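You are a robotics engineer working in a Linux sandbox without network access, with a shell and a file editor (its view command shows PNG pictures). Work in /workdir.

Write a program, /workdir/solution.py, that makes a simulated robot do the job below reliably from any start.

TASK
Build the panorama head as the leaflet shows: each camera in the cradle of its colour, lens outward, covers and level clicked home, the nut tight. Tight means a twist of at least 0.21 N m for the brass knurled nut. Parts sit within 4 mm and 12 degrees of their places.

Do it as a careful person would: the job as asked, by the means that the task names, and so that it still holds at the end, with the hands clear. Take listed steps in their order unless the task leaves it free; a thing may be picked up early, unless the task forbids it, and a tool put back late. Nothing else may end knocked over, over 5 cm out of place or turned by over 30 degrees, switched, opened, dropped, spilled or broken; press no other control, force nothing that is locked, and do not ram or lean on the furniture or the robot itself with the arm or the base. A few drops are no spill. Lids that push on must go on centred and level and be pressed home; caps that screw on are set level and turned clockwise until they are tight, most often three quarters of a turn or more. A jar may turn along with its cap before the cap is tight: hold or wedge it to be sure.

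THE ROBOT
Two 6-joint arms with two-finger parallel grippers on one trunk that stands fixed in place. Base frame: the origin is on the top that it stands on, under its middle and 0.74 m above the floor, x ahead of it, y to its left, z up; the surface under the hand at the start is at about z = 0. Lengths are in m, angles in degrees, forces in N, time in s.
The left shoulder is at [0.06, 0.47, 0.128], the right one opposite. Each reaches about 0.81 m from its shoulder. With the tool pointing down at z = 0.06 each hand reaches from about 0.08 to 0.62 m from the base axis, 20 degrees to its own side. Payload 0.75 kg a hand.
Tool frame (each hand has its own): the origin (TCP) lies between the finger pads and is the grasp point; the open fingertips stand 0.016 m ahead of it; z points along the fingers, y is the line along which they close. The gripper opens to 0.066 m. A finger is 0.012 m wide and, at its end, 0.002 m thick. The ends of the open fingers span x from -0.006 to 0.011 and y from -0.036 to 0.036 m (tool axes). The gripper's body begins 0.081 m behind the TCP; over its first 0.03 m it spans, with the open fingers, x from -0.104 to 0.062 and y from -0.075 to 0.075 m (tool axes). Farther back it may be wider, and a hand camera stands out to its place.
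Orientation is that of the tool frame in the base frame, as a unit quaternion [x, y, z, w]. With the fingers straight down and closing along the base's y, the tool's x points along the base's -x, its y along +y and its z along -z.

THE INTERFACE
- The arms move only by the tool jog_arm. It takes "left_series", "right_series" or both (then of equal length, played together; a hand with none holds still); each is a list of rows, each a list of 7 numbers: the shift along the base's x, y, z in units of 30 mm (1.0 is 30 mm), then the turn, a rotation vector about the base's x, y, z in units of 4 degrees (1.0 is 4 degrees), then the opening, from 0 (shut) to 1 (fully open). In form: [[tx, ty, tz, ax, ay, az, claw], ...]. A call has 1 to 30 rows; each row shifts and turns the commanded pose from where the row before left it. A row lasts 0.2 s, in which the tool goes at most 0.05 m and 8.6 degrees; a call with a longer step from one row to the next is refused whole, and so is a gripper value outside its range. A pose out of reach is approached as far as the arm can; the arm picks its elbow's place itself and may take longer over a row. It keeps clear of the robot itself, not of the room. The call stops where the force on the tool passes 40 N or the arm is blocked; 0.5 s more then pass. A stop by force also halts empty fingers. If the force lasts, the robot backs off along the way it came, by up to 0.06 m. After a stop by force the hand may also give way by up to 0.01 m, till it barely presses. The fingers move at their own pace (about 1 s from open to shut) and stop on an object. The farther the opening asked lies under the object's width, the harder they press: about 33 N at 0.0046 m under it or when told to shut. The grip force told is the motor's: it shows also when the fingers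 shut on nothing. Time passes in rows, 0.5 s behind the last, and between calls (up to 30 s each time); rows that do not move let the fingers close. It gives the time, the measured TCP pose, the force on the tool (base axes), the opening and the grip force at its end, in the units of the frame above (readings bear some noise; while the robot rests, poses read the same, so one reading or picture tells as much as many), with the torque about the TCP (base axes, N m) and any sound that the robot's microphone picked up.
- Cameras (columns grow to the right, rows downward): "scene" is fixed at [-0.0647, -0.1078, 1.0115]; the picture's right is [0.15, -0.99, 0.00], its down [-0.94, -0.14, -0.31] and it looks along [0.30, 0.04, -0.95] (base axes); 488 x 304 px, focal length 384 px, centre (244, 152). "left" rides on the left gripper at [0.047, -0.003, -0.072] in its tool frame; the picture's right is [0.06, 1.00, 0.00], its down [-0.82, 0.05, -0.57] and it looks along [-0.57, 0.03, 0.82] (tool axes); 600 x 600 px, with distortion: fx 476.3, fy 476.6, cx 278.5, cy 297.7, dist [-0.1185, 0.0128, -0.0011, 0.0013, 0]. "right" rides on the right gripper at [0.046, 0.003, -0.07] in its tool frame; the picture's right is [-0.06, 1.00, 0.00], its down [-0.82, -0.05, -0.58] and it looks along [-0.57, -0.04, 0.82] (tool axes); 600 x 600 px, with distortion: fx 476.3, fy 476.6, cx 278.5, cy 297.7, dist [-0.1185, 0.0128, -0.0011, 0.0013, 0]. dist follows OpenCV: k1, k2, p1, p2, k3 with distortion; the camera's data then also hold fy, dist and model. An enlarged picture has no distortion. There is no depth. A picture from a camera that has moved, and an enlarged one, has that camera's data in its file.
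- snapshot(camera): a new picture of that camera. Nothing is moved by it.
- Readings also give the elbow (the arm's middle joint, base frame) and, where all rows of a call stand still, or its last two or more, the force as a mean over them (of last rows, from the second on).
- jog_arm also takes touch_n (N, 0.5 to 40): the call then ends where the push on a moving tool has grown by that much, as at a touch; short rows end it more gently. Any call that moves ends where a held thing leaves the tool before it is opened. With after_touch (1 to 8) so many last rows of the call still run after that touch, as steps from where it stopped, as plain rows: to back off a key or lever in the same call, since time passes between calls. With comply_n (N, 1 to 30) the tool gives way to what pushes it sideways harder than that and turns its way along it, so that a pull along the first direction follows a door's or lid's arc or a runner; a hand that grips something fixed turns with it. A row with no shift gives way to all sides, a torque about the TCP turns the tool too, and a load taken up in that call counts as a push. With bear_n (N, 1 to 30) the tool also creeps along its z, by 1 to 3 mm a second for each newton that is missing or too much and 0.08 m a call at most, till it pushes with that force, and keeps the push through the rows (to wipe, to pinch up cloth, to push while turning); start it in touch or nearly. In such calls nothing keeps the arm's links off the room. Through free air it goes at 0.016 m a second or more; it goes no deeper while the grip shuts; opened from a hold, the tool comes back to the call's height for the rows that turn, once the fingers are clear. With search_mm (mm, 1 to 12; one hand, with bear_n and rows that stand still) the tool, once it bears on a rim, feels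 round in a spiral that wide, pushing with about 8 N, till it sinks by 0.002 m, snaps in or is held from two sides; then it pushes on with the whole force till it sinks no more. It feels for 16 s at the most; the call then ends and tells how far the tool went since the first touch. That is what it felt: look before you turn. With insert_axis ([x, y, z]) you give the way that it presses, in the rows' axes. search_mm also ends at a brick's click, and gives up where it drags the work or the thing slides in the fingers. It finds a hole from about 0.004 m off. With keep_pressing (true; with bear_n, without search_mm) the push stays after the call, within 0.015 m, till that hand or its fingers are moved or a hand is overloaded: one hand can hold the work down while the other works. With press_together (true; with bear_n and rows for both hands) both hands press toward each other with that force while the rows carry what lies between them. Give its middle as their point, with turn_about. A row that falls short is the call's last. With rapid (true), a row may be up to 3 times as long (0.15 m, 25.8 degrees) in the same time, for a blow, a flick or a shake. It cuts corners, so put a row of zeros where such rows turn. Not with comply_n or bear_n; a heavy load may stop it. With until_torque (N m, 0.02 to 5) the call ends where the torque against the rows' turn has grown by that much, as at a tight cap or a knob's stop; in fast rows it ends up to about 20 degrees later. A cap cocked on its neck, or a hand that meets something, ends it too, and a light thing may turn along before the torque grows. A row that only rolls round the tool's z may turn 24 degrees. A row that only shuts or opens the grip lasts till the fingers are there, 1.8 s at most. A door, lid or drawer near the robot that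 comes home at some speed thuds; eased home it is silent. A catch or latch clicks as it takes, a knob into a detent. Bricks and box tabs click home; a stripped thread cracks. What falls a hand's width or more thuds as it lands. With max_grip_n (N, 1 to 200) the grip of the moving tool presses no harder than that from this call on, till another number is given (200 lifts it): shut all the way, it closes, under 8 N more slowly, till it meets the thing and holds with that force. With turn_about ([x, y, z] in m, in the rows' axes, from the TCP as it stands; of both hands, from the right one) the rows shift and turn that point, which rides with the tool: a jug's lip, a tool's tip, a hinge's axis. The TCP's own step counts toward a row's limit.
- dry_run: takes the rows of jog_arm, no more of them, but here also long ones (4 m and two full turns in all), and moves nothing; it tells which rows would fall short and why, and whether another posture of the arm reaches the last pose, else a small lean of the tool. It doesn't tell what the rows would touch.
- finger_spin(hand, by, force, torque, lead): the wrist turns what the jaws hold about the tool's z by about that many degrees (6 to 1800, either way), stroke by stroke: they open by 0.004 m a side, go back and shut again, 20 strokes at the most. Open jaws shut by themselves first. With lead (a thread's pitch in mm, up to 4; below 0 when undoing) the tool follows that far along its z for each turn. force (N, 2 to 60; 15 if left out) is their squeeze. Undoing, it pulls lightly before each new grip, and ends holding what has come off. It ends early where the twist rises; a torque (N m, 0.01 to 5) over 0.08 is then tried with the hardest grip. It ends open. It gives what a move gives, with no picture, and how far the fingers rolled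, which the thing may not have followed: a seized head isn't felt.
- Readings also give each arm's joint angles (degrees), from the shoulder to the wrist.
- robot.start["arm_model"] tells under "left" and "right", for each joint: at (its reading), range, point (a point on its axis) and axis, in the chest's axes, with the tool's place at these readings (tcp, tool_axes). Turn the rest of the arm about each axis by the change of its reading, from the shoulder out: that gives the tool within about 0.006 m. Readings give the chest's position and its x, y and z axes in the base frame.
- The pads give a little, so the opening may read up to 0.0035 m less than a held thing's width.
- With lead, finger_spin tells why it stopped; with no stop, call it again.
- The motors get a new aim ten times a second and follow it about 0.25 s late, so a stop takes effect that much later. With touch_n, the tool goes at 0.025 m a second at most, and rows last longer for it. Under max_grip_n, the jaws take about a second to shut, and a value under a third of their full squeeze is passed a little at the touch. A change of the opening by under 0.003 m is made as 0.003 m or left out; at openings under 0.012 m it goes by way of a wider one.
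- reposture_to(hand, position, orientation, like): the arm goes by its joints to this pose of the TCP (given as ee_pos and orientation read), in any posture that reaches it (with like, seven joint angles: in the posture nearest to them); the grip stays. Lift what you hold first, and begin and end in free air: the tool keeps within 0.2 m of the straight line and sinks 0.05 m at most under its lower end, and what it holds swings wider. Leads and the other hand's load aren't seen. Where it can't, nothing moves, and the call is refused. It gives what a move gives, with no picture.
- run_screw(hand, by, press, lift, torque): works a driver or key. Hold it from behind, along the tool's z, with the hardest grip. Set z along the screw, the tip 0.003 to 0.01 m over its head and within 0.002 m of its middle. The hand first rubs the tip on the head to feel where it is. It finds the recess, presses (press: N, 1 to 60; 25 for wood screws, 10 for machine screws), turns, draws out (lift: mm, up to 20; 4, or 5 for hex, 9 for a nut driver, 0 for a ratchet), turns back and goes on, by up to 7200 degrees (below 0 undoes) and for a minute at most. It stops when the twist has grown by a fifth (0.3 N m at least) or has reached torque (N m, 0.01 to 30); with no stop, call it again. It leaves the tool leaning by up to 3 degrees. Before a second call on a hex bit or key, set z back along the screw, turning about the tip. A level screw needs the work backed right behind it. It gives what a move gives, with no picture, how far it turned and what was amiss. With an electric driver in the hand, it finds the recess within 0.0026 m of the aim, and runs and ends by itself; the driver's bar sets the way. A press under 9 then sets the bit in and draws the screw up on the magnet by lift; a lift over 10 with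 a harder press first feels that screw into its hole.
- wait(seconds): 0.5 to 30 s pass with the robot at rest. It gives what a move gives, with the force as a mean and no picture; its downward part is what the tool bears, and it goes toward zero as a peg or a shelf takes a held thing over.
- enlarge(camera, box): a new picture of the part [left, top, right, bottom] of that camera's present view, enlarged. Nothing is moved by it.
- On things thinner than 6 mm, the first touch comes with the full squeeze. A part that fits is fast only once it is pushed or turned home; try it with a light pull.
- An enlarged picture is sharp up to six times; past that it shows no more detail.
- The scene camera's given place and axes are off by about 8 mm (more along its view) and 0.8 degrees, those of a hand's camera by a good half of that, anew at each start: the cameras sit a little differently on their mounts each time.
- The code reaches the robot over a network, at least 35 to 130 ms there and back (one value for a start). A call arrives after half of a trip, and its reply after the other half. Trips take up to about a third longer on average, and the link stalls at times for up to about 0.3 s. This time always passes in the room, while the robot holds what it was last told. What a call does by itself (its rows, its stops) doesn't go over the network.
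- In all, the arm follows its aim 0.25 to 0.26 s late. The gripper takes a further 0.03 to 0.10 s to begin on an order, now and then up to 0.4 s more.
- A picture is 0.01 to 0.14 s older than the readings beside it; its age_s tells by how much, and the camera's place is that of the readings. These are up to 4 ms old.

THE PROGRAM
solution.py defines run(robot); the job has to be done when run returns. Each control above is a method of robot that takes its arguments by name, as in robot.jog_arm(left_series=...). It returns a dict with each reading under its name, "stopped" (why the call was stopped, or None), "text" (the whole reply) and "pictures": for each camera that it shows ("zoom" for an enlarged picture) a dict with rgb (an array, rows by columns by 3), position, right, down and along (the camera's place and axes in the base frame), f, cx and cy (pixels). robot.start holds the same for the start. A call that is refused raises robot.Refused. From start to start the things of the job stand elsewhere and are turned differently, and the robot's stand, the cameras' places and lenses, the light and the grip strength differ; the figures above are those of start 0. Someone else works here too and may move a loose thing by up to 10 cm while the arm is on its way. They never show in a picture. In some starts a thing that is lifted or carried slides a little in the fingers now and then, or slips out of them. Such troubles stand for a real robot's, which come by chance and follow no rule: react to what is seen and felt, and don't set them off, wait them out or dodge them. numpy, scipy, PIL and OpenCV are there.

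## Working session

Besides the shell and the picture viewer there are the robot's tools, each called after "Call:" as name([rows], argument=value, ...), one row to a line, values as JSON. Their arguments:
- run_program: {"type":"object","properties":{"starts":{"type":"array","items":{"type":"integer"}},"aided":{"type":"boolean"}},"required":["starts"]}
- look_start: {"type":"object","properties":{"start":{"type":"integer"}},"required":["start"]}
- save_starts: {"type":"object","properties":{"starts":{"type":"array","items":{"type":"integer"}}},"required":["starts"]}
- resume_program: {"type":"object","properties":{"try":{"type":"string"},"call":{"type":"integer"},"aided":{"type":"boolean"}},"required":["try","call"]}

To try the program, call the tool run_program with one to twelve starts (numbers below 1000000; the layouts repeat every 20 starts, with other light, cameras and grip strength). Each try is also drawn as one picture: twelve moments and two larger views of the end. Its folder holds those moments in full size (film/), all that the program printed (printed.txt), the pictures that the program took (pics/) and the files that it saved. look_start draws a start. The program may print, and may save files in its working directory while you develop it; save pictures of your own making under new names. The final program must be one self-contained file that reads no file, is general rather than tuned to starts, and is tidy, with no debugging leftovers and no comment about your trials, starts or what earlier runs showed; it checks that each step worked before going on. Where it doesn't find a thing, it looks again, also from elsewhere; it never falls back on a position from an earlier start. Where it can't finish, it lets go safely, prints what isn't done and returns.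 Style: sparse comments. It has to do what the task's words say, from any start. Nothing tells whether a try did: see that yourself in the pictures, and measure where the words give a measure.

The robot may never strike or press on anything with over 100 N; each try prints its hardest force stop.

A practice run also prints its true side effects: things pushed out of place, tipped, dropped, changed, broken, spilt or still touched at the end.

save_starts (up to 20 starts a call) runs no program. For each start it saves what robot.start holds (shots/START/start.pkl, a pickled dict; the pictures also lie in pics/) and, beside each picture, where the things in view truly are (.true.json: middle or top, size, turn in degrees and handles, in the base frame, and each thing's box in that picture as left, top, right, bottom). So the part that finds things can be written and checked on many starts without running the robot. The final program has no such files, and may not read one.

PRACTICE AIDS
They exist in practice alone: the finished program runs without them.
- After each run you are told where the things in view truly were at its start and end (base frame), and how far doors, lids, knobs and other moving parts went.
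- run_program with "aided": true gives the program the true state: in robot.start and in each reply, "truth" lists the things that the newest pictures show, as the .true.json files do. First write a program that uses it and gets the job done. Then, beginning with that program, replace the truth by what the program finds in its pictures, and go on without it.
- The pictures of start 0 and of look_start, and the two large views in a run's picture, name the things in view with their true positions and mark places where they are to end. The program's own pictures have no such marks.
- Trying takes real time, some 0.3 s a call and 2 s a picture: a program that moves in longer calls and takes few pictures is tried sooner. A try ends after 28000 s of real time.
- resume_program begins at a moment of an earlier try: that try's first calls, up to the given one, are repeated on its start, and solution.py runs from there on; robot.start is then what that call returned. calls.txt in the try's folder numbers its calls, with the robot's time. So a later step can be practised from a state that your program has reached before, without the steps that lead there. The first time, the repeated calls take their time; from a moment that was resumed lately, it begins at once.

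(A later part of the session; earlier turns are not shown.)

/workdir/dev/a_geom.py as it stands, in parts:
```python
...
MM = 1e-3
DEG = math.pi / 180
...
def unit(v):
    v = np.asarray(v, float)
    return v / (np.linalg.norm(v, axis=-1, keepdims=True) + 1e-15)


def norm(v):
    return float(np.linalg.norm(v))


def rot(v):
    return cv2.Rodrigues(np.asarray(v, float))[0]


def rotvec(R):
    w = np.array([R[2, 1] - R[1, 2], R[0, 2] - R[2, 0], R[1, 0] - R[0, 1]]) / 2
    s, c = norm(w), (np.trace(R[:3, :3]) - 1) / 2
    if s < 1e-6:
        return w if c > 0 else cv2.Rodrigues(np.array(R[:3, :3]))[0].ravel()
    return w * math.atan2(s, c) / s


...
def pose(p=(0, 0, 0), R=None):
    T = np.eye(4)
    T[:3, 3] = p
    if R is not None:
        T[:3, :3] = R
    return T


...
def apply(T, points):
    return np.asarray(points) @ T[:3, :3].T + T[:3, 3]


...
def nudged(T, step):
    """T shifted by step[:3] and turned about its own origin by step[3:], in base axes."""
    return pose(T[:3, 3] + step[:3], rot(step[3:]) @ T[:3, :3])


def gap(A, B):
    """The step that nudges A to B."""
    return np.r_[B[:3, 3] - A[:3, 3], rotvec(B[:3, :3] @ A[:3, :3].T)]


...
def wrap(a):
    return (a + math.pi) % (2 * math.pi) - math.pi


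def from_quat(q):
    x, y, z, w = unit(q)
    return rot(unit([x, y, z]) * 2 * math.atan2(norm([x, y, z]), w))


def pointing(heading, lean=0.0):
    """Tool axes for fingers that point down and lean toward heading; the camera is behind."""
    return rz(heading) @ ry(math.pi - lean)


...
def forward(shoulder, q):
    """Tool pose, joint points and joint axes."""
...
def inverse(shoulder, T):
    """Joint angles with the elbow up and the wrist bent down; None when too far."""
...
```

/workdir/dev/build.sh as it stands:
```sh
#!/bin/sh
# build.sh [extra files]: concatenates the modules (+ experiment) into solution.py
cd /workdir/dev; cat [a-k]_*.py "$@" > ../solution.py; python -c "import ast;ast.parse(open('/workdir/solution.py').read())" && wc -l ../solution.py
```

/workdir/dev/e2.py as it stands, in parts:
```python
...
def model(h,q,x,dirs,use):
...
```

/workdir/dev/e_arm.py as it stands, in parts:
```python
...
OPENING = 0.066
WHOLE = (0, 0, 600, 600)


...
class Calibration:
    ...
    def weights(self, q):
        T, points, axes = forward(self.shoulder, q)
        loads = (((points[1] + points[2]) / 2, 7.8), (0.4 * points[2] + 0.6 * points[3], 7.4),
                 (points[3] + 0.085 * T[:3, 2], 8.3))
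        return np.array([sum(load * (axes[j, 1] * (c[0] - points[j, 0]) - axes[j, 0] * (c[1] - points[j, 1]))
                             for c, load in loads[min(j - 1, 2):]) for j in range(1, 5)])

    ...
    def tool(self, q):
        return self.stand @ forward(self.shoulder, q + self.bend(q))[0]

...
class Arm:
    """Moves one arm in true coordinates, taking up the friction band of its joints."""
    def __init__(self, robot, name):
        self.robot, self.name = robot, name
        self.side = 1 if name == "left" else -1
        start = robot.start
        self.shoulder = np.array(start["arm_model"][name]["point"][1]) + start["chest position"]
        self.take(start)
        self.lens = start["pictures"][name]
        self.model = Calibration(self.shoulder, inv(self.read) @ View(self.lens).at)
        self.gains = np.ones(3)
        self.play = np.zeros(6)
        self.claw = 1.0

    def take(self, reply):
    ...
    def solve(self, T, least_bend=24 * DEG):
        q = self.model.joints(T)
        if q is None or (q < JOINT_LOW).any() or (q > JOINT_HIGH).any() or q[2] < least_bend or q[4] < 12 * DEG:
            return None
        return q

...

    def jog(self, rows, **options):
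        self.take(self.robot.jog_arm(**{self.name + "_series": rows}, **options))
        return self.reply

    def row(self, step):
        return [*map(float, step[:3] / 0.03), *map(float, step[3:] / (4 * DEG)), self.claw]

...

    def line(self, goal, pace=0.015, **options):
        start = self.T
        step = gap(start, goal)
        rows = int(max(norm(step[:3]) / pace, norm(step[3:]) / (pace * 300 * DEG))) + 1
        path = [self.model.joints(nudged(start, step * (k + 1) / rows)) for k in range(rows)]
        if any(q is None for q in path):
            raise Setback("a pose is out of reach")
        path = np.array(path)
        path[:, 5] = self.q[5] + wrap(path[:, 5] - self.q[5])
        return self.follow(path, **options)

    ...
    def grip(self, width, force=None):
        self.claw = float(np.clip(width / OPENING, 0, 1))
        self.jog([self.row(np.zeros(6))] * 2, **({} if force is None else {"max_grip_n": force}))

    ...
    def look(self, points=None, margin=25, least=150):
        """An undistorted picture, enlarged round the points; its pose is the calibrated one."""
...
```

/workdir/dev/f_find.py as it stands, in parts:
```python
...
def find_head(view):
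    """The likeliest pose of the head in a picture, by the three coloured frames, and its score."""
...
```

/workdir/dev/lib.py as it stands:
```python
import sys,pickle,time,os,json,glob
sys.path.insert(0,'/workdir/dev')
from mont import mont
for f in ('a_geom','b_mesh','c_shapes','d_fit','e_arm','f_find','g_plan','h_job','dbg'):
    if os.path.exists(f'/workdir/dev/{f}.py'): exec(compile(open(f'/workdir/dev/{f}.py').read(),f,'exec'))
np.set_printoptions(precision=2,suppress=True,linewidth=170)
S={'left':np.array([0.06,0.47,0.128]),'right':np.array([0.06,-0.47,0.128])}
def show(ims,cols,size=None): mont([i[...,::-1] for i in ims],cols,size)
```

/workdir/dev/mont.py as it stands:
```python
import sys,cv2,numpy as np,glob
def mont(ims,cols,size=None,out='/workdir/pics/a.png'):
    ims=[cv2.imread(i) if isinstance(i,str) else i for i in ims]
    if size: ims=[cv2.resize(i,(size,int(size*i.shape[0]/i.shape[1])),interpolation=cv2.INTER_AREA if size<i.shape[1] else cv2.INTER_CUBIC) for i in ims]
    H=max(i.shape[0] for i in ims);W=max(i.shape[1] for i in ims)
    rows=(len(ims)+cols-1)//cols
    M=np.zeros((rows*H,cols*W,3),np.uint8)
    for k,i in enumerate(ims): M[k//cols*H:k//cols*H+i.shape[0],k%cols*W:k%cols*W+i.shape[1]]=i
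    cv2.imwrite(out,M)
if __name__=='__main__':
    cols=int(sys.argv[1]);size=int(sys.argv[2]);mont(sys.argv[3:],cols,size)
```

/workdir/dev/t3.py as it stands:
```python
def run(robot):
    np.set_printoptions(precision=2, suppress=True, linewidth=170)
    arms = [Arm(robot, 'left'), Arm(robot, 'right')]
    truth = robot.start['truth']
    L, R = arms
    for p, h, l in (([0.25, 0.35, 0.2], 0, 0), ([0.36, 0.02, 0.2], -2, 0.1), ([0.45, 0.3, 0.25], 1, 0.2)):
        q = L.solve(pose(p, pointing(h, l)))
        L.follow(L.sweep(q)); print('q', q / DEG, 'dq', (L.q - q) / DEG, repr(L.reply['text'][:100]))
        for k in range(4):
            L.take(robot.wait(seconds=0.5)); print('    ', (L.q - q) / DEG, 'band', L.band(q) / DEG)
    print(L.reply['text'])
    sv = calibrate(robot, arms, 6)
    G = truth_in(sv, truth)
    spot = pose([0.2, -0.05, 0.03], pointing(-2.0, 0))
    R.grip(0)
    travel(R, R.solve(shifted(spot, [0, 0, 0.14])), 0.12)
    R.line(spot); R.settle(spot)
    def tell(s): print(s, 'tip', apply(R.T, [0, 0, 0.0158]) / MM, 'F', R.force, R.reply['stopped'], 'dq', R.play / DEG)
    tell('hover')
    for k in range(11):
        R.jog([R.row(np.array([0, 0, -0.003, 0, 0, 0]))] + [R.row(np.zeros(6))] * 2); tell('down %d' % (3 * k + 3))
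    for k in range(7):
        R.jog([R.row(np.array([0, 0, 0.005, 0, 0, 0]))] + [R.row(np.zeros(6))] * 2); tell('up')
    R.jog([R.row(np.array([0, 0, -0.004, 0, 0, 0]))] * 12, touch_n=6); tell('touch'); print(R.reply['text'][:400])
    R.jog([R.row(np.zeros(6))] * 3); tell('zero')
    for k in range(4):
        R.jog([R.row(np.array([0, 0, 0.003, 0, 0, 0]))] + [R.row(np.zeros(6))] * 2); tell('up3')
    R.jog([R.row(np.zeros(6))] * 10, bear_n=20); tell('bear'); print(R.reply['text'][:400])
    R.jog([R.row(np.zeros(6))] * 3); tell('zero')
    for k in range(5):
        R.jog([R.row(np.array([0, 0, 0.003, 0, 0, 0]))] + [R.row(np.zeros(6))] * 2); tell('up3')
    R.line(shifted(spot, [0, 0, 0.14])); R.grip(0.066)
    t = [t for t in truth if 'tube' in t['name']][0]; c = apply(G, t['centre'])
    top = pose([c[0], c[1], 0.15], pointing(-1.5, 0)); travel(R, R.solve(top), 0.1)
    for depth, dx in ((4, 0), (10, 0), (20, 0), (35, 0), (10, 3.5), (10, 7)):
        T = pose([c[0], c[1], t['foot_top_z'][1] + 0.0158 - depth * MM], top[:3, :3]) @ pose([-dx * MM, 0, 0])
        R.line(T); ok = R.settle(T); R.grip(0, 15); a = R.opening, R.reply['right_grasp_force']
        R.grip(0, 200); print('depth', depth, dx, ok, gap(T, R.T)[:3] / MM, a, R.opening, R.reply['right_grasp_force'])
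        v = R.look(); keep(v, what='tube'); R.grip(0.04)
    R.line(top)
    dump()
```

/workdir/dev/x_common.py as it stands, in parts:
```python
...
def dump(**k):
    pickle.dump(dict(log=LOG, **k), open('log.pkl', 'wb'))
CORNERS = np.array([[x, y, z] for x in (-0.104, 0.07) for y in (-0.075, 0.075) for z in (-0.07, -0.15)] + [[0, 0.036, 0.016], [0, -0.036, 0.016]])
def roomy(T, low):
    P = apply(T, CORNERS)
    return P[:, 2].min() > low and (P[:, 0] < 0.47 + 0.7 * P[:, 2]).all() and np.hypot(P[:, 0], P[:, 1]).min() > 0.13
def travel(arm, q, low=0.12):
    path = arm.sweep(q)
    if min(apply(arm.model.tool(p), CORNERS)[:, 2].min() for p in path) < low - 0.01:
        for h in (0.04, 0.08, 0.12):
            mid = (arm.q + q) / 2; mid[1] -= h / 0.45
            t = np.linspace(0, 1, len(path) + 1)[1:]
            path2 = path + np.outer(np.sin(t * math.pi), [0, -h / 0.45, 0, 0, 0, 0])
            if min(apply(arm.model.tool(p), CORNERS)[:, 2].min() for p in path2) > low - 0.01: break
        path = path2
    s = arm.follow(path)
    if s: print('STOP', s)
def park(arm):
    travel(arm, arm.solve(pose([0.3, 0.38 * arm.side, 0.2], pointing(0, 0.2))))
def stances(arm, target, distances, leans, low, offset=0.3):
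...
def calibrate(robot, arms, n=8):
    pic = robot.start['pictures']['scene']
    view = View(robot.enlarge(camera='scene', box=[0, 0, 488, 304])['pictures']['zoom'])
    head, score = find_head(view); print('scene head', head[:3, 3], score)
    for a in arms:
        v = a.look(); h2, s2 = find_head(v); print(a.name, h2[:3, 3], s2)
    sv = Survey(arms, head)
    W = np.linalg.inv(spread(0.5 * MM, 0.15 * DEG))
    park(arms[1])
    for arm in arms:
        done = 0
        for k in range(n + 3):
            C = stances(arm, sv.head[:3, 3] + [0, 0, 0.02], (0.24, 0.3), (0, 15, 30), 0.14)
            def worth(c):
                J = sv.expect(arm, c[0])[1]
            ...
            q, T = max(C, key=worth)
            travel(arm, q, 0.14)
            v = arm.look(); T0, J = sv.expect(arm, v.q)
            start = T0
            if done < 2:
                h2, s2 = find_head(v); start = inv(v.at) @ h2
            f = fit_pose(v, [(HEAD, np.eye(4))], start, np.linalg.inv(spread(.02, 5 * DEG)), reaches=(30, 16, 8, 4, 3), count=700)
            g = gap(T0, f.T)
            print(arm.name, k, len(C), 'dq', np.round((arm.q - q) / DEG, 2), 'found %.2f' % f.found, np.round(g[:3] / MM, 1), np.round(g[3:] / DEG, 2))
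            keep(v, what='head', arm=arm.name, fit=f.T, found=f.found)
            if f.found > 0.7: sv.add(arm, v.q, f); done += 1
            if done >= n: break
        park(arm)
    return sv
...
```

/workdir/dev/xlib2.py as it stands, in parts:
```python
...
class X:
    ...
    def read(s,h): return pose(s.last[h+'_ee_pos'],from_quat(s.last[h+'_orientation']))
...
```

```bash
cd /workdir; python - <<'E'
s=open('/workdir/dev/e_arm.py').read()
s=s.replace("        self.play = np.zeros(6)\n        self.claw = 1.0","        self.aim = self.read\n        self.claw = 1.0")
a=s.index('    def jog(self');b=s.index('    def line(self')
s=s[:a]+'''    def jog(self, steps, **options):
        """Sends steps of the commanded pose; tells why the call was stopped, if it was."""
        rows = [[*map(float, step[:3] / 0.03), *map(float, step[3:] / (4 * DEG)), self.claw] for step in steps]
        self.take(self.robot.jog_arm(**{self.name + "_series": rows}, **options))
        for step in steps:
            self.aim = nudged(self.aim, step)
        if self.reply["stopped"]:
            self.aim = self.read
        return self.reply["stopped"]

    @property
    def lead(self):
        """How far each joint's command is ahead of its reading."""
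        aim = inverse(self.shoulder, self.aim)
        return np.zeros(6) if aim is None else wrap(aim - self.q)

    def follow(self, path, rest=0, **options):
        """Goes through joint angles, a row for each."""
        q, lead, aim, steps = self.q, self.lead, self.aim, []
        for goal in path:
            band = self.band(goal)
            lead = lead + (np.sign(goal - q) * band - lead) * np.minimum(np.abs(goal - q) / (0.03 * DEG), 1)
            q = goal
            step = gap(aim, forward(self.shoulder, q + lead)[0])
            parts = int(max(norm(step[:3]) / 0.048, norm(step[3:]) / (8.4 * DEG))) + 1
            steps += [step / parts] * parts
            aim = nudged(aim, step)
        steps += [STILL] * rest
        for first in range(0, len(steps), 30):
            if self.jog(steps[first:first + 30], **options):
                break
        return self.reply["stopped"]

    def sweep(self, goal, pace=0.04, bow=0.0):
        """Joint angles for an eased move through joint space; bow raises the shoulder on the way."""
        step = gap(forward(self.shoulder, self.q)[0], forward(self.shoulder, goal)[0])
        length = max(norm(step[:3]) + bow, np.abs(goal - self.q).max() / (200 * DEG))
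        t = np.linspace(0, 1, int(1.5 * length / pace) + 4)[1:]
        t = t * t * (3 - 2 * t)
        return self.q + np.outer(t, goal - self.q) - np.outer(np.sin(t * math.pi), [0, bow / 0.45, 0, 0, 0, 0])

'''+s[b:]
s=s.replace("WHOLE = (0, 0, 600, 600)","WHOLE = (0, 0, 600, 600)\nSTILL = np.zeros(6)")
s=s.replace("self.jog([self.row(np.zeros(6))] * 2,","self.jog([STILL] * 2,")
open('/workdir/dev/e_arm.py','w').write(s)
s=open('/workdir/dev/x_common.py').read()
a=s.index('def travel');b=s.index('def park')
s=s[:a]+'''def travel(arm, q, low=0.12):
    for bow in (0, 0.04, 0.08, 0.12):
        path = arm.sweep(q, bow=bow)
        if min(apply(arm.model.tool(p), CORNERS)[:, 2].min() for p in path) > low - 0.01: break
    s = arm.follow(path)
    if s: print('STOP', s)
'''+s[b:]
s=s.replace("    for a in arms:\n        v = a.look(); h2, s2 = find_head(v); print(a.name, h2[:3, 3], s2)\n","")
s=s.replace("'dq', np.round((arm.q - q) / DEG, 2),","'dq', np.round((arm.q - q) / DEG, 2), 'lead', np.round(arm.lead / arm.band(q), 1),")
open('/workdir/dev/x_common.py','w').write(s)
s=open('/workdir/dev/t3.py').read()
a=s.index('    for p, h, l in');b=s.index('    sv = calib')
s=s[:a]+s[b:]
import re
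s=re.sub(r'R\.row\((np\.array\(\[.*?\]\)|np\.zeros\(6\))\)',r'\1',s).replace("R.play / DEG","R.lead / DEG").replace("pointing(-2.0, 0)","pointing(1.0, 0)").replace("[0.2, -0.05, 0.03]","[0.2, -0.08, 0.03]").replace("pointing(-1.5, 0)","pointing(1.0, 0)")
s=s.replace("print(R.reply['text'][:400])","print([l for l in R.reply['text'].split('\\n') if not l.startswith(('left', 'right', 'chest'))])")
open('/workdir/dev/t3.py','w').write(s)
E
sh dev/build.sh x_common.py t3.py
```

```text
896 ../solution.py
```

Call:
run_program(starts=[2], aided=true)

```text
start 2: the program ran to its end; ended at 228 s after 157 calls; force stops 1, the hardest at 45 N; side effects: none; picture: runs/011_start2/film.png
truly, at the start (base frame, m): round steel head middle [0.368, 0.0, 0.052], turned -90.0 degrees; red mini camera middle [0.282, 0.198, 0.026], turned 77.0 degrees; yellow power cell middle [0.345, 0.163, 0.021], turned 42.0 degrees; green mini camera middle [0.401, 0.244, 0.026], turned -23.0 degrees; yellow power cell middle [0.278, 0.324, 0.021], turned 4.0 degrees; blue mini camera middle [0.467, 0.263, 0.026], turned -92.0 degrees; yellow power cell middle [0.414, 0.304, 0.021], turned -80.0 degrees; silver spacer tube middle [0.338, -0.169, 0.033], turned -90.0 degrees; orange three-armed clamp middle [0.445, -0.193, 0.013], turned 7.0 degrees; black cell cover middle [0.291, -0.164, 0.011], turned 51.0 degrees; black cell cover middle [0.148, -0.245, 0.007], turned -146.0 degrees; black cell cover middle [0.075, -0.316, 0.007], turned -56.0 degrees; brass knurled nut middle [0.391, -0.324, 0.012], turned -169.0 degrees; white bubble level middle [0.369, -0.279, 0.015], turned -67.0 degrees; green camera tray middle [0.385, 0.224, 0.007], turned -93.0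 degrees; green clamp parts tray middle [0.368, -0.235, 0.005], turned -90.0 degrees
truly, at the end (base frame, m): round steel head middle [0.368, 0.0, 0.052], turned -90.0 degrees; red mini camera middle [0.282, 0.198, 0.026], turned 77.0 degrees; yellow power cell middle [0.345, 0.163, 0.021], turned 42.0 degrees; green mini camera middle [0.401, 0.244, 0.026], turned -23.0 degrees; yellow power cell middle [0.278, 0.324, 0.021], turned 4.0 degrees; blue mini camera middle [0.467, 0.263, 0.026], turned -92.0 degrees; yellow power cell middle [0.414, 0.304, 0.021], turned -80.0 degrees; silver spacer tube middle [0.336, -0.171, 0.033], turned -102.0 degrees; orange three-armed clamp middle [0.445, -0.193, 0.013], turned 7.0 degrees; black cell cover middle [0.291, -0.164, 0.011], turned 51.0 degrees; black cell cover middle [0.148, -0.245, 0.007], turned -146.0 degrees; black cell cover middle [0.075, -0.316, 0.007], turned -56.0 degrees; green clamp parts tray middle [0.368, -0.235, 0.005], turned -90.0 degrees; towel middle [0.351, 0.515, 0.029], its own corners [[0.446, 0.472, 0.005], [0.413, 0.565, 0.001], [0.267, 0.523, 0.001], [0.308, 0.459, 0.001]], 29% lying open; green camera tray middle [0.385, 0.224, 0.007], turned -93.0 degrees; panorama head leaflet middle [0.648, -0.028, 0.133], turned -89.0 degrees
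   3.3 ] F [-0.5 -0.2 -3.7] None dq [ 0.02 -1.43 -0.3   0.17  0.2  -0.12]
up tip [196.45 -85.27   8.79] F [-0.2 -0.7 -2.7] None dq [-0.   -1.33 -0.35  0.17  0.14 -0.14]
up tip [196.75 -85.01  14.28] F [-1.   0.  -3.5] None dq [ 0.06 -1.36 -0.18  0.08 -0.08 -0.13]
up tip [196.78 -84.73  19.17] F [ 0.9 -0.5 -4.5] None dq [ 0.04 -1.39 -0.15  0.08 -0.08 -0.04]
up tip [197.02 -84.16  24.26] F [-0.5  0.  -3.5] None dq [ 0.04 -1.46 -0.01  0.08 -0.15 -0.04]
touch tip [199.26 -78.19   0.02] F [0.3 0.6 4.1] stopped in row 12 (right hand): the force on the tool changed by as much as was asked; the commanded pose now lies on the row's line, as far along as the tool got dq [0. 0. 0. 0. 0. 0.]
['time: 131.1', 'stops so far: 1, the hardest at 45 N', "stopped in row 12 (right hand): the force on the tool changed by as much as was asked; the commanded pose now lies on the row's line, as far along as the tool got"]
zero tip [199.26 -78.19   0.02] F [0.8 0.6 3. ] None dq [0. 0. 0. 0. 0. 0.]
up3 tip [199.16 -78.29   0.12] F [ 1.1  2.3 -0.7] None dq [-0.01 -0.29 -0.19 -0.01  0.48  0.  ]
up3 tip [198.53 -80.27   0.37] F [-0.6 -0.8 -2.1] None dq [-0.01 -0.63 -0.26  0.03  0.24 -0.02]
up3 tip [198.35 -81.1    0.87] F [-0.5 -0.3 -2.4] None dq [ 0.09 -0.85 -0.46 -0.17  0.49  0.2 ]
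up3 tip [197.85 -81.6    1.9 ] F [-0.9 -1.3 -3.5] None dq [ 0.03 -1.14 -0.44 -0.15  0.43  0.13]
bear tip [200.63 -73.93   0.15] F [-1.6 -7.7 15. ] None dq [-0.   -1.38 -0.49 -0.08  2.84 -0.02]
['time: 139.7', 'stops so far: 1, the hardest at 45 N']
zero tip [200.63 -73.93   0.15] F [-1.1 -7.8 14.5] None dq [-0.   -1.38 -0.49 -0.08  2.84 -0.02]
up3 tip [200.63 -73.93   0.15] F [-1.7 -6.5 11.2] None dq [ 0.   -1.68 -0.68 -0.09  3.34  0.15]
up3 tip [200.66 -73.86   0.25] F [-1.1 -4.8  4.5] None dq [-0.04 -2.02 -0.78  0.01  3.7   0.04]
up3 tip [200.1  -75.16   0.38] F [ 0.  -2.5  0.7] None dq [-0.02 -2.32 -0.94 -0.07  3.74  0.12]
up3 tip [199.27 -76.94   0.33] F [-0.6 -3.4 -0.4] None dq [-0.06 -2.68 -1.02 -0.03  3.53  0.  ]
up3 tip [198.81 -78.55   0.66] F [-0.9 -2.8 -2.1] None dq [-0.01 -2.91 -1.24 -0.11  3.57  0.1 ]
depth 4 0 False [  1.89   4.43 -24.2 ] (0.0265, 12.2) 0.026 31.6
depth 10 0 False [  3.68   6.24 -19.18] (0.0262, 16.0) 0.026 32.0
depth 20 0 False [  4.74   7.58 -13.14] (0.0262, 12.8) 0.026 32.1
depth 35 0 False [  2.74   5.38 -22.26] (0.0262, 13.6) 0.026 31.3
depth 10 3.5 False [  2.49   4.89 -22.71] (0.0262, 12.8) 0.0258 32.1
depth 10 7 False [  2.91   5.74 -18.88] (0.0253, 12.7) 0.0221 33.1
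```

```bash
cd /workdir; head -30 runs/011_start2/printed.txt | cut -c1-330
```

```text
scene head [ 0.36 -0.    0.  ] 0.5981221199035645
left 0 32 dq [ 0.07  0.9   0.01 -0.22 -0.33  0.28] lead [-1.5  0.2 -1.   2.3  0.2 -0.9] found 0.88 [ 1.  13.9  5.9] [-2.67  1.08  0.51]
left 1 105 dq [ 0.29  3.17 -3.33 -0.91  2.86 -1.29] lead [-1.1 -1.4  6.4  4.3 -9.6  9.6] found 0.93 [ 2.2 -7.  -8.3] [ 0.87 -0.02 -0.63]
left 2 105 dq [-0.05  1.54 -1.79 -0.08  2.95  0.27] lead [ -0.6  -2.5   5.    1.5 -11.9  -0.8] found 0.97 [-1.4 -1.8 -0.1] [ 0.21 -0.26 -0.04]
left 3 104 dq [ 0.67  0.56 -0.02 -1.39  0.71  0.98] lead [-3.8 -1.6  1.   7.2 -3.6 -7.5] found 0.84 [ 0.2  0.7 -0.1] [0.03 0.04 0.08]
left 4 104 dq [ 0.19  2.55 -2.82 -0.73  2.98  1.14] lead [ -2.4  -1.1   5.3   5.3 -10.   -6.6] found 0.98 [0.  0.2 0.4] [ 0.31 -0.12 -0.15]
left 5 105 dq [-0.29  1.1  -0.26  1.18  0.51 -0.25] lead [ 3.1  0.2 -0.4 -8.  -0.9  0.6] found 0.97 [ 0.4 -0.4  0.2] [ 0.13 -0.04  0.07]
right 0 34 dq [-0.65  1.6  -1.12  1.39  1.75  0.23] lead [ 5.6 -0.3  1.5 -7.2 -5.5 -2.5] found 0.90 [-2.5 17.8  4.9] [-1.4  -0.52  0.63]
right 1 109 dq [ 0.56  0.65 -0.65 -1.68  1.53  1.14] lead [-3.  -1.6  2.4  8.9 -6.7 -6.6] found 0.91 [13.7  1.7  2.9] [-0.39  0.89 -0.18]
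right 2 108 dq [ 0.2   0.66  0.42 -1.27  0.21  0.53] lead [-2.5  0.5 -1.9  8.5  0.2 -4.6] found 0.96 [4.5 1.7 0.3] [-0.17 -0.08  0.2 ]
right 3 109 dq [-0.46  0.17 -0.27  1.61  0.51 -1.34] lead [  4.3  -1.1   1.6 -10.5  -2.9   7.9] found 0.93 [ 0.3  0.2 -0.1] [-0.14  0.05 -0.03]
right 4 109 dq [-0.47  0.73 -0.65  0.87  1.83 -0.46] lead [ 2.3 -1.7  2.4 -4.1 -7.8  2.1] found 0.92 [0.  0.1 0.4] [-0.09 -0.03 -0.04]
right 5 109 dq [-0.18  2.16 -2.64  0.84  3.13 -1.26] lead [  2.3  -0.8   4.9  -6.  -10.6   7.4] found 0.98 [ 0.3  0.1 -0.1] [ 0.44  0.02 -0.09]
hover tip [197.55 -83.41  11.16] F [0.9 0.2 0.4] None dq [ 0.22  1.08 -0.92 -0.62  0.35  0.46]
down 3 tip [197.63 -82.48  11.15] F [-0.3 -0.3  2.9] None dq [ 0.11  1.34 -0.68 -0.43  0.01  0.23]
down 6 tip [197.9  -81.79   8.73] F [0.2 0.5 2.2] None dq [ 0.16  1.43 -0.7  -0.54  0.18  0.2 ]
down 9 tip [198.17 -81.18   5.14] F [0.9 0.8 1.3] None dq [ 0.17  1.27 -0.58 -0.54  0.22  0.22]
down 12 tip [198.15 -81.46   2.35] F [-0.5  0.5  1.6] None dq [ 0.18  1.34 -0.65 -0.55  0.22  0.24]
down 15 tip [198.14 -81.55  -0.15] F [0.4 1.4 6.5] None dq [ 0.19  1.42 -0.66 -0.55  0.16  0.25]
down 18 tip [198.17 -81.54  -0.25] F [-0.9 -1.6 16.3] None dq [ 0.15  1.78 -0.59 -0.45 -0.18  0.25]
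down 21 tip [198.15 -81.46  -0.27] F [-1.3 -3.1 19.3] None dq [ 0.2   2.23 -0.67 -0.57 -0.32  0.42]
down 24 tip [198.19 -81.55  -0.18] F [-2.1 -5.8 25.4] None dq [ 0.16  2.64 -0.63 -0.47 -0.68  0.33]
down 27 tip [198.16 -81.52  -0.29] F [-3.9 -9.2 29.4] None dq [ 0.2   3.01 -0.57 -0.57 -1.03  0.43]
down 30 tip [198.2  -81.46  -0.31] F [ -4.5 -11.6  35.6] None dq [ 0.17  3.48 -0.67 -0.49 -1.16  0.34]
down 33 tip [197.36 -80.9   -0.12] F [-1.5  0.1  1.1] stopped in row 2 (right hand): the force on the tool passed its limit at 45 N (the readings are from after the stop); the commanded pose is now the measured one dq [0. 0. 0. 0. 0. 0.]
up tip [197.45 -82.66   0.32] F [ 0.4 -1.4 -2. ] None dq [ 0.04 -0.55 -0.13  0.12  0.12 -0.03]
up tip [196.62 -84.64   1.28] F [-1.  -1.6 -2.6] None dq [ 0.01 -1.02 -0.3   0.16  0.1  -0.07]
up tip [196.62 -85.14   3.3 ] F [-0.5 -0.2 -3.7] None dq [ 0.02 -1.43 -0.3   0.17  0.2  -0.12]
up tip [196.45 -85.27   8.79] F [-0.2 -0.7 -2.7] None dq [-0.   -1.33 -0.35  0.17  0.14 -0.14]
up tip [196.75 -85.01  14.28] F [-1.   0.  -3.5] None dq [ 0.06 -1.36 -0.18  0.08 -0.08 -0.13]
```

```bash
cd /workdir; cat >> dev/x_common.py <<'E'
CALLS = []
class Recorder:
    def __init__(self, robot): self._r = robot; self.start = robot.start; self.Refused = robot.Refused
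    def __getattr__(self, name):
        def call(**k):
            r = getattr(self._r, name)(**k)
            CALLS.append((name, k, {a: b for a, b in r.items() if a not in ('pictures',)})); return r
        return call
E
sed -i "s/pickle.dump(dict(log=LOG, \*\*k)/pickle.dump(dict(log=LOG, calls=CALLS, **k)/" dev/x_common.py
cat > dev/t4.py <<'E'


def run(robot):
    robot = Recorder(robot)
    L, R = arms = [Arm(robot, 'left'), Arm(robot, 'right')]
    park(R)
    rng = np.random.default_rng(1)
    C = stances(L, np.array([0.3, 0.15, 0.02]), (0.26, 0.32), (0, 15, 30), 0.15)
    for k in range(30):
        q = C[rng.integers(len(C))][0]
        travel(L, q, 0.14)
        if k % 3 == 2: L.take(robot.wait(seconds=2))
        if k % 10 == 9:
            T = L.aim; r = rotvec(T[:3, :3]); a = norm(r)
            L.take(robot.reposture_to(hand='left', position=list(map(float, T[:3, 3])), orientation=[*map(float, unit(r) * math.sin(a / 2)), math.cos(a / 2)]))
            print('reposture', L.lead / DEG, L.reply['text'][:200])
    dump(start={a: b for a, b in robot.start.items() if a != 'pictures'})
E
sh dev/build.sh x_common.py t4.py
```

```text
884 ../solution.py
```

Call:
run_program(starts=[2], aided=true)

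```text
start 2: the program ran to its end; ended at 187 s after 50 calls; force stops 0; side effects: none; picture: runs/012_start2/film.png
truly, at the start (base frame, m): round steel head middle [0.368, 0.0, 0.052], turned -90.0 degrees; red mini camera middle [0.282, 0.198, 0.026], turned 77.0 degrees; yellow power cell middle [0.345, 0.163, 0.021], turned 42.0 degrees; green mini camera middle [0.401, 0.244, 0.026], turned -23.0 degrees; yellow power cell middle [0.278, 0.324, 0.021], turned 4.0 degrees; blue mini camera middle [0.467, 0.263, 0.026], turned -92.0 degrees; yellow power cell middle [0.414, 0.304, 0.021], turned -80.0 degrees; silver spacer tube middle [0.338, -0.169, 0.033], turned -90.0 degrees; orange three-armed clamp middle [0.445, -0.193, 0.013], turned 7.0 degrees; black cell cover middle [0.291, -0.164, 0.011], turned 51.0 degrees; black cell cover middle [0.148, -0.245, 0.007], turned -146.0 degrees; black cell cover middle [0.075, -0.316, 0.007], turned -56.0 degrees; brass knurled nut middle [0.391, -0.324, 0.012], turned -169.0 degrees; white bubble level middle [0.369, -0.279, 0.015], turned -67.0 degrees; green camera tray middle [0.385, 0.224, 0.007], turned -93.0 degrees; green clamp parts tray middle [0.368, -0.235, 0.005], turned -90.0 degrees
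truly, at the end (base frame, m): round steel head middle [0.368, 0.0, 0.052], turned -90.0 degrees; red mini camera middle [0.282, 0.198, 0.026], turned 77.0 degrees; yellow power cell middle [0.345, 0.163, 0.021], turned 42.0 degrees; green mini camera middle [0.401, 0.244, 0.026], turned -23.0 degrees; yellow power cell middle [0.278, 0.324, 0.021], turned 4.0 degrees; blue mini camera middle [0.467, 0.263, 0.026], turned -92.0 degrees; yellow power cell middle [0.414, 0.304, 0.021], turned -80.0 degrees; silver spacer tube middle [0.338, -0.169, 0.033], turned -90.0 degrees; orange three-armed clamp middle [0.445, -0.193, 0.013], turned 7.0 degrees; black cell cover middle [0.291, -0.164, 0.011], turned 51.0 degrees; black cell cover middle [0.148, -0.245, 0.007], turned -146.0 degrees; black cell cover middle [0.075, -0.316, 0.007], turned -56.0 degrees; brass knurled nut middle [0.391, -0.324, 0.012], turned -169.0 degrees; white bubble level middle [0.369, -0.279, 0.015], turned -67.0 degrees; green camera tray middle [0.385, 0.224, 0.007], turned -93.0 degrees; teal t-shirt middle [0.358, -0.556, 0.032], its own corners (two of the hem, then the upper outer ends) [[0.343, -0.47, 0.002], [0.361, -0.548, 0.001], [0.259, -0.604, 0.001], [0.431, -0.499, 0.001]], the middle of its top edge [0.33, -0.646, 0.002], 21% lying open
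reposture [ 0.21962208 -0.21551542  0.07061247 -0.29190527 -0.13389251  0.37796361] time: 49.9
left_ee_pos: [0.3344, 0.1534, 0.1903]
left_orientation: [0.704, -0.698, -0.011, 0.13]
left_ft_force: [0.7, -0.2, 2.5]
left_moment: [0.09, 0.06, 0.0]
left_opening: 0.066
left_grasp_force: 0.
reposture [-0.14099432 -0.31025126 -0.65154775  0.04098834  0.0488791  -0.23070471] time: 125.9
left_ee_pos: [0.2556, 0.0876, 0.2357]
left_orientation: [0.001, 0.989, 0.146, -0.006]
left_ft_force: [-3.3, 8.3, -3.8]
left_moment: [-0.13, 0.0, -0.05]
left_opening: 0.066
left_grasp_force
reposture [ 0.08784112 -0.18885788 -1.17400502  0.09123516  0.50239176 -0.18685629] time: 186.8
left_ee_pos: [0.3327, 0.09, 0.1717]
left_orientation: [0.7, -0.699, -0.147, -0.003]
left_ft_force: [-4.0, 5.0, -1.8]
left_moment: [-0.03, 0.03, -0.01]
left_opening: 0.066
left_grasp_force:
```

```bash
cd /workdir; cat > dev/m2.py <<'E'
from lib import *
D=pickle.load(open('runs/012_start2/log.pkl','rb'));st=D['start'];s=S['left']
rd=lambda r:pose(r['left_ee_pos'],from_quat(r['left_orientation']))
A=rd(st);B=A.copy();n=0
for name,k,r in D['calls']:
    if name=='jog_arm' and 'left_series' in k:
        rows=np.array(k['left_series']);steps=np.c_[rows[:,:3]*.03,rows[:,3:6]*4*DEG]
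        for t in steps: A=nudged(A,t)
        B=nudged(B,steps.sum(0))
    elif name=='reposture_to': A=pose(k['position'],from_quat(k['orientation']));B=A.copy();steps=[]
    else: continue
    q=inverse(s,rd(r));g=gap(A,rd(r));n+=1
    if n<26: print(name[:3],len(steps),np.round(q/DEG).astype(int),'pos',g[:3]/MM,'rot',g[3:]/DEG,'sum',gap(B,rd(r))[3:]/DEG,'lead',wrap(inverse(s,A)-q)/DEG)
E
python dev/m2.py
```

```text
jog 30 [-49  34  49  -2 114 117] pos [-0.89  1.68  0.94] rot [1.3  1.4  0.53] sum [-5.48  5.52  1.8 ] lead [-0.18 -1.3   2.06  0.34 -2.65  0.47]
jog 6 [-49  37  47  -1 115 131] pos [-0.37  2.38  0.42] rot [1.76 1.29 0.23] sum [-3.85  6.86  1.72] lead [-0.1  -1.56  2.39 -0.12 -3.    0.19]
jog 8 [-22  24  66 -27 104 155] pos [  1.66  -1.53 -10.77] rot [ 2.11  2.81 -0.67] sum [-4.37  7.23 -2.63] lead [ 0.51 -3.01  2.46 -0.69 -2.59  1.2 ]
jog 22 [-40  18  74 -11 100  49] pos [ 2.18 -0.14 -8.7 ] rot [0.55 2.67 0.02] sum [-11.4   -5.26   2.68] lead [-0.74 -2.12  1.02  1.2  -1.4  -0.54]
jog 13 [-39   2  95 -16  84  -8] pos [ 1.33 -0.06 -4.31] rot [ 0.18  0.98 -0.08] sum [  0.9  -13.33   1.94] lead [-0.38 -0.87  0.15  0.47 -0.28 -0.46]
jog 10 [-46  18  74 -11  99 -47] pos [-0.66  2.44  1.45] rot [-0.37 -0.02  0.1 ] sum [  6.1  -12.41  -2.33] lead [-0.27  0.69 -0.75  0.2   0.31 -0.24]
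jog 8 [-48  -7 106 -10  70 -76] pos [ 1.68 -0.17 -3.43] rot [ 0.87 -0.07  0.21] sum [13.44 -6.97  2.12] lead [ 0.21 -0.65  0.19 -0.76 -0.04  0.55]
jog 20 [-69 -12 101  13  85  -9] pos [-1.11 -1.   -5.02] rot [0.41 1.52 0.03] sum [-6.19 -8.83 -2.38] lead [-0.56 -0.67 -0.03  1.33 -0.09 -0.54]
jog 9 [-43  16  66 -11 110 -16] pos [-2.77  0.11  0.55] rot [-0.59 -0.05  0.07] sum [ -1.74 -11.96  -1.03] lead [ 0.06  0.81 -1.08  0.39  0.73  0.05]
jog 22 [ -61   -7  106    6   68 -123] pos [ 0.18 -0.99 -3.09] rot [ 1.92 -0.2   0.34] sum [11.16  5.37  3.14] lead [ 0.79 -1.24  0.93 -1.42 -1.38  1.27]
jog 7 [ -43   12   82  -14   88 -132] pos [-2.95  1.26  0.85] rot [ 1.4  -0.45 -0.37] sum [ 7.17  9.91 -1.93] lead [ 0.76  0.16  0.15 -1.34 -0.77  0.71]
rep 0 [ -42   13   82  -15   87 -132] pos [-0.55 -0.34 -1.45] rot [0.47 0.08 0.09] sum [0.47 0.08 0.09] lead [ 0.22 -0.22  0.07 -0.29 -0.13  0.38]
jog 30 [-41 -10 111 -12  70  21] pos [ 0.   -0.47 -9.7 ] rot [1.2  1.2  0.02] sum [ 7.36  0.86 -0.58] lead [ 0.14 -1.43 -0.22 -0.15  0.    0.2 ]
jog 1 [-41 -10 111 -12  70  22] pos [ 0.06 -0.58 -9.62] rot [1.11 1.38 0.3 ] sum [ 7.27  1.01 -0.3 ] lead [ 0.06 -1.47 -0.18  0.01 -0.05  0.38]
jog 28 [-53  -5  92   2  79 157] pos [-0.5   1.95 -5.4 ] rot [0.62 0.65 0.3 ] sum [-2.62 -1.56 -0.81] lead [-0.18 -0.18 -0.68  0.11 -0.03  0.13]
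jog 30 [-63 -16 108   9  69   2] pos [ 1.69 -0.48 -8.19] rot [ 1.55  0.79 -0.14] sum [ 2.91  3.67 -0.89] lead [-0.32 -1.29 -0.01  0.21 -0.36 -0.56]
jog 28 [ -73  -27  122   16   60 -138] pos [ 0.4  -1.21 -6.38] rot [ 1.37  0.27 -0.1 ] sum [-1.63  2.41 -2.44] lead [ 0.06 -1.13 -0.03 -0.09 -0.21 -0.1 ]
jog 27 [-67   9  89  14  90  -8] pos [-1.7   2.11 -4.82] rot [0.6  0.25 0.06] sum [-5.29  9.87 -3.37] lead [ 0.11 -0.05 -0.92  0.01  0.27  0.23]
jog 26 [-30  14  87 -29  89 -87] pos [-2.56  1.73 -5.58] rot [ 0.77  0.62 -0.34] sum [ 0.94 -7.59  1.12] lead [ 0.14 -0.24 -0.71 -0.39 -0.04 -0.14]
jog 30 [-49  27  65  -4 102  70] pos [ 0.24  2.25 -5.08] rot [0.48 0.4  0.5 ] sum [ 2.62 21.85 -2.25] lead [-0.24 -0.13 -0.85  0.04  0.38  0.24]
jog 19 [-58  33  53   8 108 153] pos [ 0.43  1.95 -6.02] rot [0.79 0.4  0.36] sum [21.98  0.79 -4.76] lead [-0.16 -0.34 -0.73 -0.02  0.15  0.23]
jog 19 [-56  27  49   9 118  67] pos [  1.86  -4.15 -20.35] rot [ 2.34  1.72 -0.5 ] sum [ 3.7  23.92  0.47] lead [ 0.09 -2.32 -0.66  0.05  0.13 -0.4 ]
jog 7 [-62  15  67  15 103  90] pos [  2.98  -3.46 -13.93] rot [1.67 1.16 0.65] sum [14.35 19.25  1.45] lead [-0.28 -2.14  0.32  0.27 -0.29  0.35]
jog 30 [-29 -24 119 -26  74 -17] pos [ 0.57  0.64 -5.44] rot [ 0.93  1.04 -0.65] sum [-14.2   -0.19  -2.75] lead [-0.09 -1.11  0.08 -0.22 -0.61 -0.51]
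jog 3 [-28 -26 122 -28  72 -22] pos [ 0.72  0.71 -5.31] rot [ 0.85  0.92 -0.45] sum [-14.12  -2.09  -1.81] lead [-0.09 -1.   -0.   -0.26 -0.42 -0.37]
```

```bash
cd /workdir; cat > dev/t5.py <<'E'


def rebase(arm):
    T = arm.read; r = rotvec(T[:3, :3]); a = norm(r)
    arm.take(arm.robot.reposture_to(hand=arm.name, position=list(map(float, T[:3, 3])), orientation=[*map(float, unit(r) * math.sin(a / 2)), math.cos(a / 2)])); arm.aim = T
def run(robot):
    robot = Recorder(robot)
    L, R = arms = [Arm(robot, 'left'), Arm(robot, 'right')]
    park(R); rng = np.random.default_rng(1); out = []
    for arm in arms:
        rebase(arm)
        for k in range(8):
            while True:
                T = pose([rng.uniform(0.15, 0.42), arm.side * rng.uniform(-0.05, 0.35), rng.uniform(0.16, 0.2)], rot(np.r_[rng.normal(0, 0.25, 2), 0]) @ pointing(rng.uniform(0, 6.3)))
                q = arm.solve(T, 32 * DEG)
                if q is not None and roomy(T, 0.12) and q[4] < 112 * DEG: break
            travel(arm, q, 0.12)
            for j in range(5):
                d = rng.choice([-1, 1], 6) * rng.uniform(1, 2.5, 6) * DEG * (1, 0.6, 1, 1, 1, 1); q0 = arm.q; n = (1, 3, 6, 3, 1)[j]
                arm.follow(q0 + np.outer(np.arange(1, n + 1) / n, d)); a = (arm.name, q0, d, n, arm.q, arm.lead, arm.model.weights(arm.q), arm.band(arm.q))
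                arm.jog([STILL] * 3); out.append(a + (arm.q,))
        park(arm)
    dump(out=out)
E
sh dev/build.sh x_common.py t5.py
```

```text
890 ../solution.py
```

Call:
run_program(starts=[3,27], aided=true)

```text
start 3: the program ran to its end; ended at 296 s after 188 calls; force stops 0; side effects: none; picture: runs/013_start3/film.png
truly, at the start (base frame, m): round steel head middle [0.318, 0.05, 0.052], turned -90.0 degrees; red mini camera middle [0.241, 0.314, 0.026], turned -86.0 degrees; yellow power cell middle [0.374, 0.202, 0.021], turned 150.0 degrees; green mini camera middle [0.312, 0.312, 0.026], turned -118.0 degrees; yellow power cell middle [0.205, 0.249, 0.021], turned 95.0 degrees; blue mini camera middle [0.279, 0.245, 0.026], turned 96.0 degrees; yellow power cell middle [0.37, 0.255, 0.021], turned 177.0 degrees; silver spacer tube middle [0.288, -0.119, 0.033], turned -90.0 degrees; orange three-armed clamp middle [0.384, -0.185, 0.013], turned -90.0 degrees; black cell cover middle [0.28, -0.212, 0.011], turned -54.0 degrees; black cell cover middle [0.159, -0.16, 0.007], turned 50.0 degrees; black cell cover middle [0.036, -0.231, 0.007], turned 134.0 degrees; brass knurled nut middle [0.357, -0.301, 0.01], turned -158.0 degrees; white bubble level middle [0.435, -0.067, 0.011], turned 143.0 degrees; green camera tray middle [0.323, 0.278, 0.007], turned -86.0 degrees; green clamp parts tray middle [0.318, -0.185, 0.005], turned -90.0 degrees
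truly, at the end (base frame, m): round steel head middle [0.318, 0.05, 0.052], turned -90.0 degrees; red mini camera middle [0.241, 0.314, 0.026], turned -86.0 degrees; yellow power cell middle [0.374, 0.202, 0.021], turned 150.0 degrees; green mini camera middle [0.312, 0.312, 0.026], turned -118.0 degrees; yellow power cell middle [0.205, 0.249, 0.021], turned 95.0 degrees; blue mini camera middle [0.279, 0.245, 0.026], turned 96.0 degrees; yellow power cell middle [0.37, 0.255, 0.021], turned 177.0 degrees; silver spacer tube middle [0.288, -0.119, 0.033], turned -90.0 degrees; orange three-armed clamp middle [0.384, -0.185, 0.013], turned -90.0 degrees; black cell cover middle [0.28, -0.212, 0.011], turned -54.0 degrees; black cell cover middle [0.159, -0.16, 0.007], turned 50.0 degrees; black cell cover middle [0.036, -0.231, 0.007], turned 134.0 degrees; brass knurled nut middle [0.357, -0.301, 0.01], turned -158.0 degrees; white bubble level middle [0.435, -0.067, 0.011], turned 143.0 degrees; teal t-shirt middle [0.307, -0.506, 0.032], its own corners (two of the hem, then the upper outer ends) [[0.293, -0.421, 0.002], [0.311, -0.498, 0.001], [0.209, -0.554, 0.001], [0.381, -0.449, 0.001]], the middle of its top edge [0.279, -0.596, 0.002], 21% lying open; green camera tray middle [0.323, 0.278, 0.007], turned -86.0 degrees

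start 27: the program ran to its end; ended at 296 s after 188 calls; force stops 0; side effects: none; picture: runs/013_start27/film.png
truly, at the start (base frame, m): round steel head middle [0.367, 0.026, 0.052], turned 92.0 degrees; red mini camera middle [0.263, 0.265, 0.026], turned -91.0 degrees; yellow power cell middle [0.475, 0.149, 0.021], turned 67.0 degrees; green mini camera middle [0.355, 0.261, 0.026], turned 35.0 degrees; yellow power cell middle [0.22, 0.316, 0.017], turned -70.0 degrees; blue mini camera middle [0.433, 0.29, 0.026], turned -131.0 degrees; yellow power cell middle [0.278, 0.351, 0.017], turned -165.0 degrees; silver spacer tube middle [0.336, -0.148, 0.033], turned 10.0 degrees; orange three-armed clamp middle [0.451, -0.231, 0.013], turned 31.0 degrees; black cell cover middle [0.276, -0.169, 0.011], turned -90.0 degrees; black cell cover middle [0.156, -0.27, 0.007], turned 103.0 degrees; black cell cover middle [0.176, -0.338, 0.007], turned 57.0 degrees; brass knurled nut middle [0.427, -0.362, 0.008], turned 60.0 degrees; white bubble level middle [0.318, -0.238, 0.015], turned -15.0 degrees; green camera tray middle [0.368, 0.235, 0.007], turned -90.0 degrees; green clamp parts tray middle [0.368, -0.235, 0.005], turned -90.0 degrees
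truly, at the end (base frame, m): round steel head middle [0.367, 0.026, 0.052], turned 92.0 degrees; red mini camera middle [0.263, 0.265, 0.026], turned -91.0 degrees; yellow power cell middle [0.475, 0.149, 0.021], turned 67.0 degrees; green mini camera middle [0.355, 0.261, 0.026], turned 35.0 degrees; yellow power cell middle [0.22, 0.316, 0.017], turned -70.0 degrees; blue mini camera middle [0.433, 0.29, 0.026], turned -131.0 degrees; yellow power cell middle [0.278, 0.351, 0.017], turned -165.0 degrees; silver spacer tube middle [0.336, -0.148, 0.033], turned 10.0 degrees; orange three-armed clamp middle [0.451, -0.231, 0.013], turned 31.0 degrees; black cell cover middle [0.276, -0.169, 0.011], turned -90.0 degrees; black cell cover middle [0.156, -0.27, 0.007], turned 103.0 degrees; black cell cover middle [0.176, -0.338, 0.007], turned 57.0 degrees; brass knurled nut middle [0.427, -0.362, 0.008], turned 60.0 degrees; white bubble level middle [0.318, -0.238, 0.015], turned -15.0 degrees; towel middle [0.351, 0.515, 0.029], its own corners [[0.446, 0.472, 0.005], [0.413, 0.564, 0.001], [0.267, 0.523, 0.001], [0.308, 0.459, 0.001]], 29% lying open; teal t-shirt middle [0.357, -0.556, 0.032], its own corners (two of the hem, then the upper outer ends) [[0.343, -0.471, 0.002], [0.361, -0.548, 0.001], [0.259, -0.604, 0.001], [0.431, -0.499, 0.001]], the middle of its top edge [0.329, -0.646, 0.002], 21% lying open
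```

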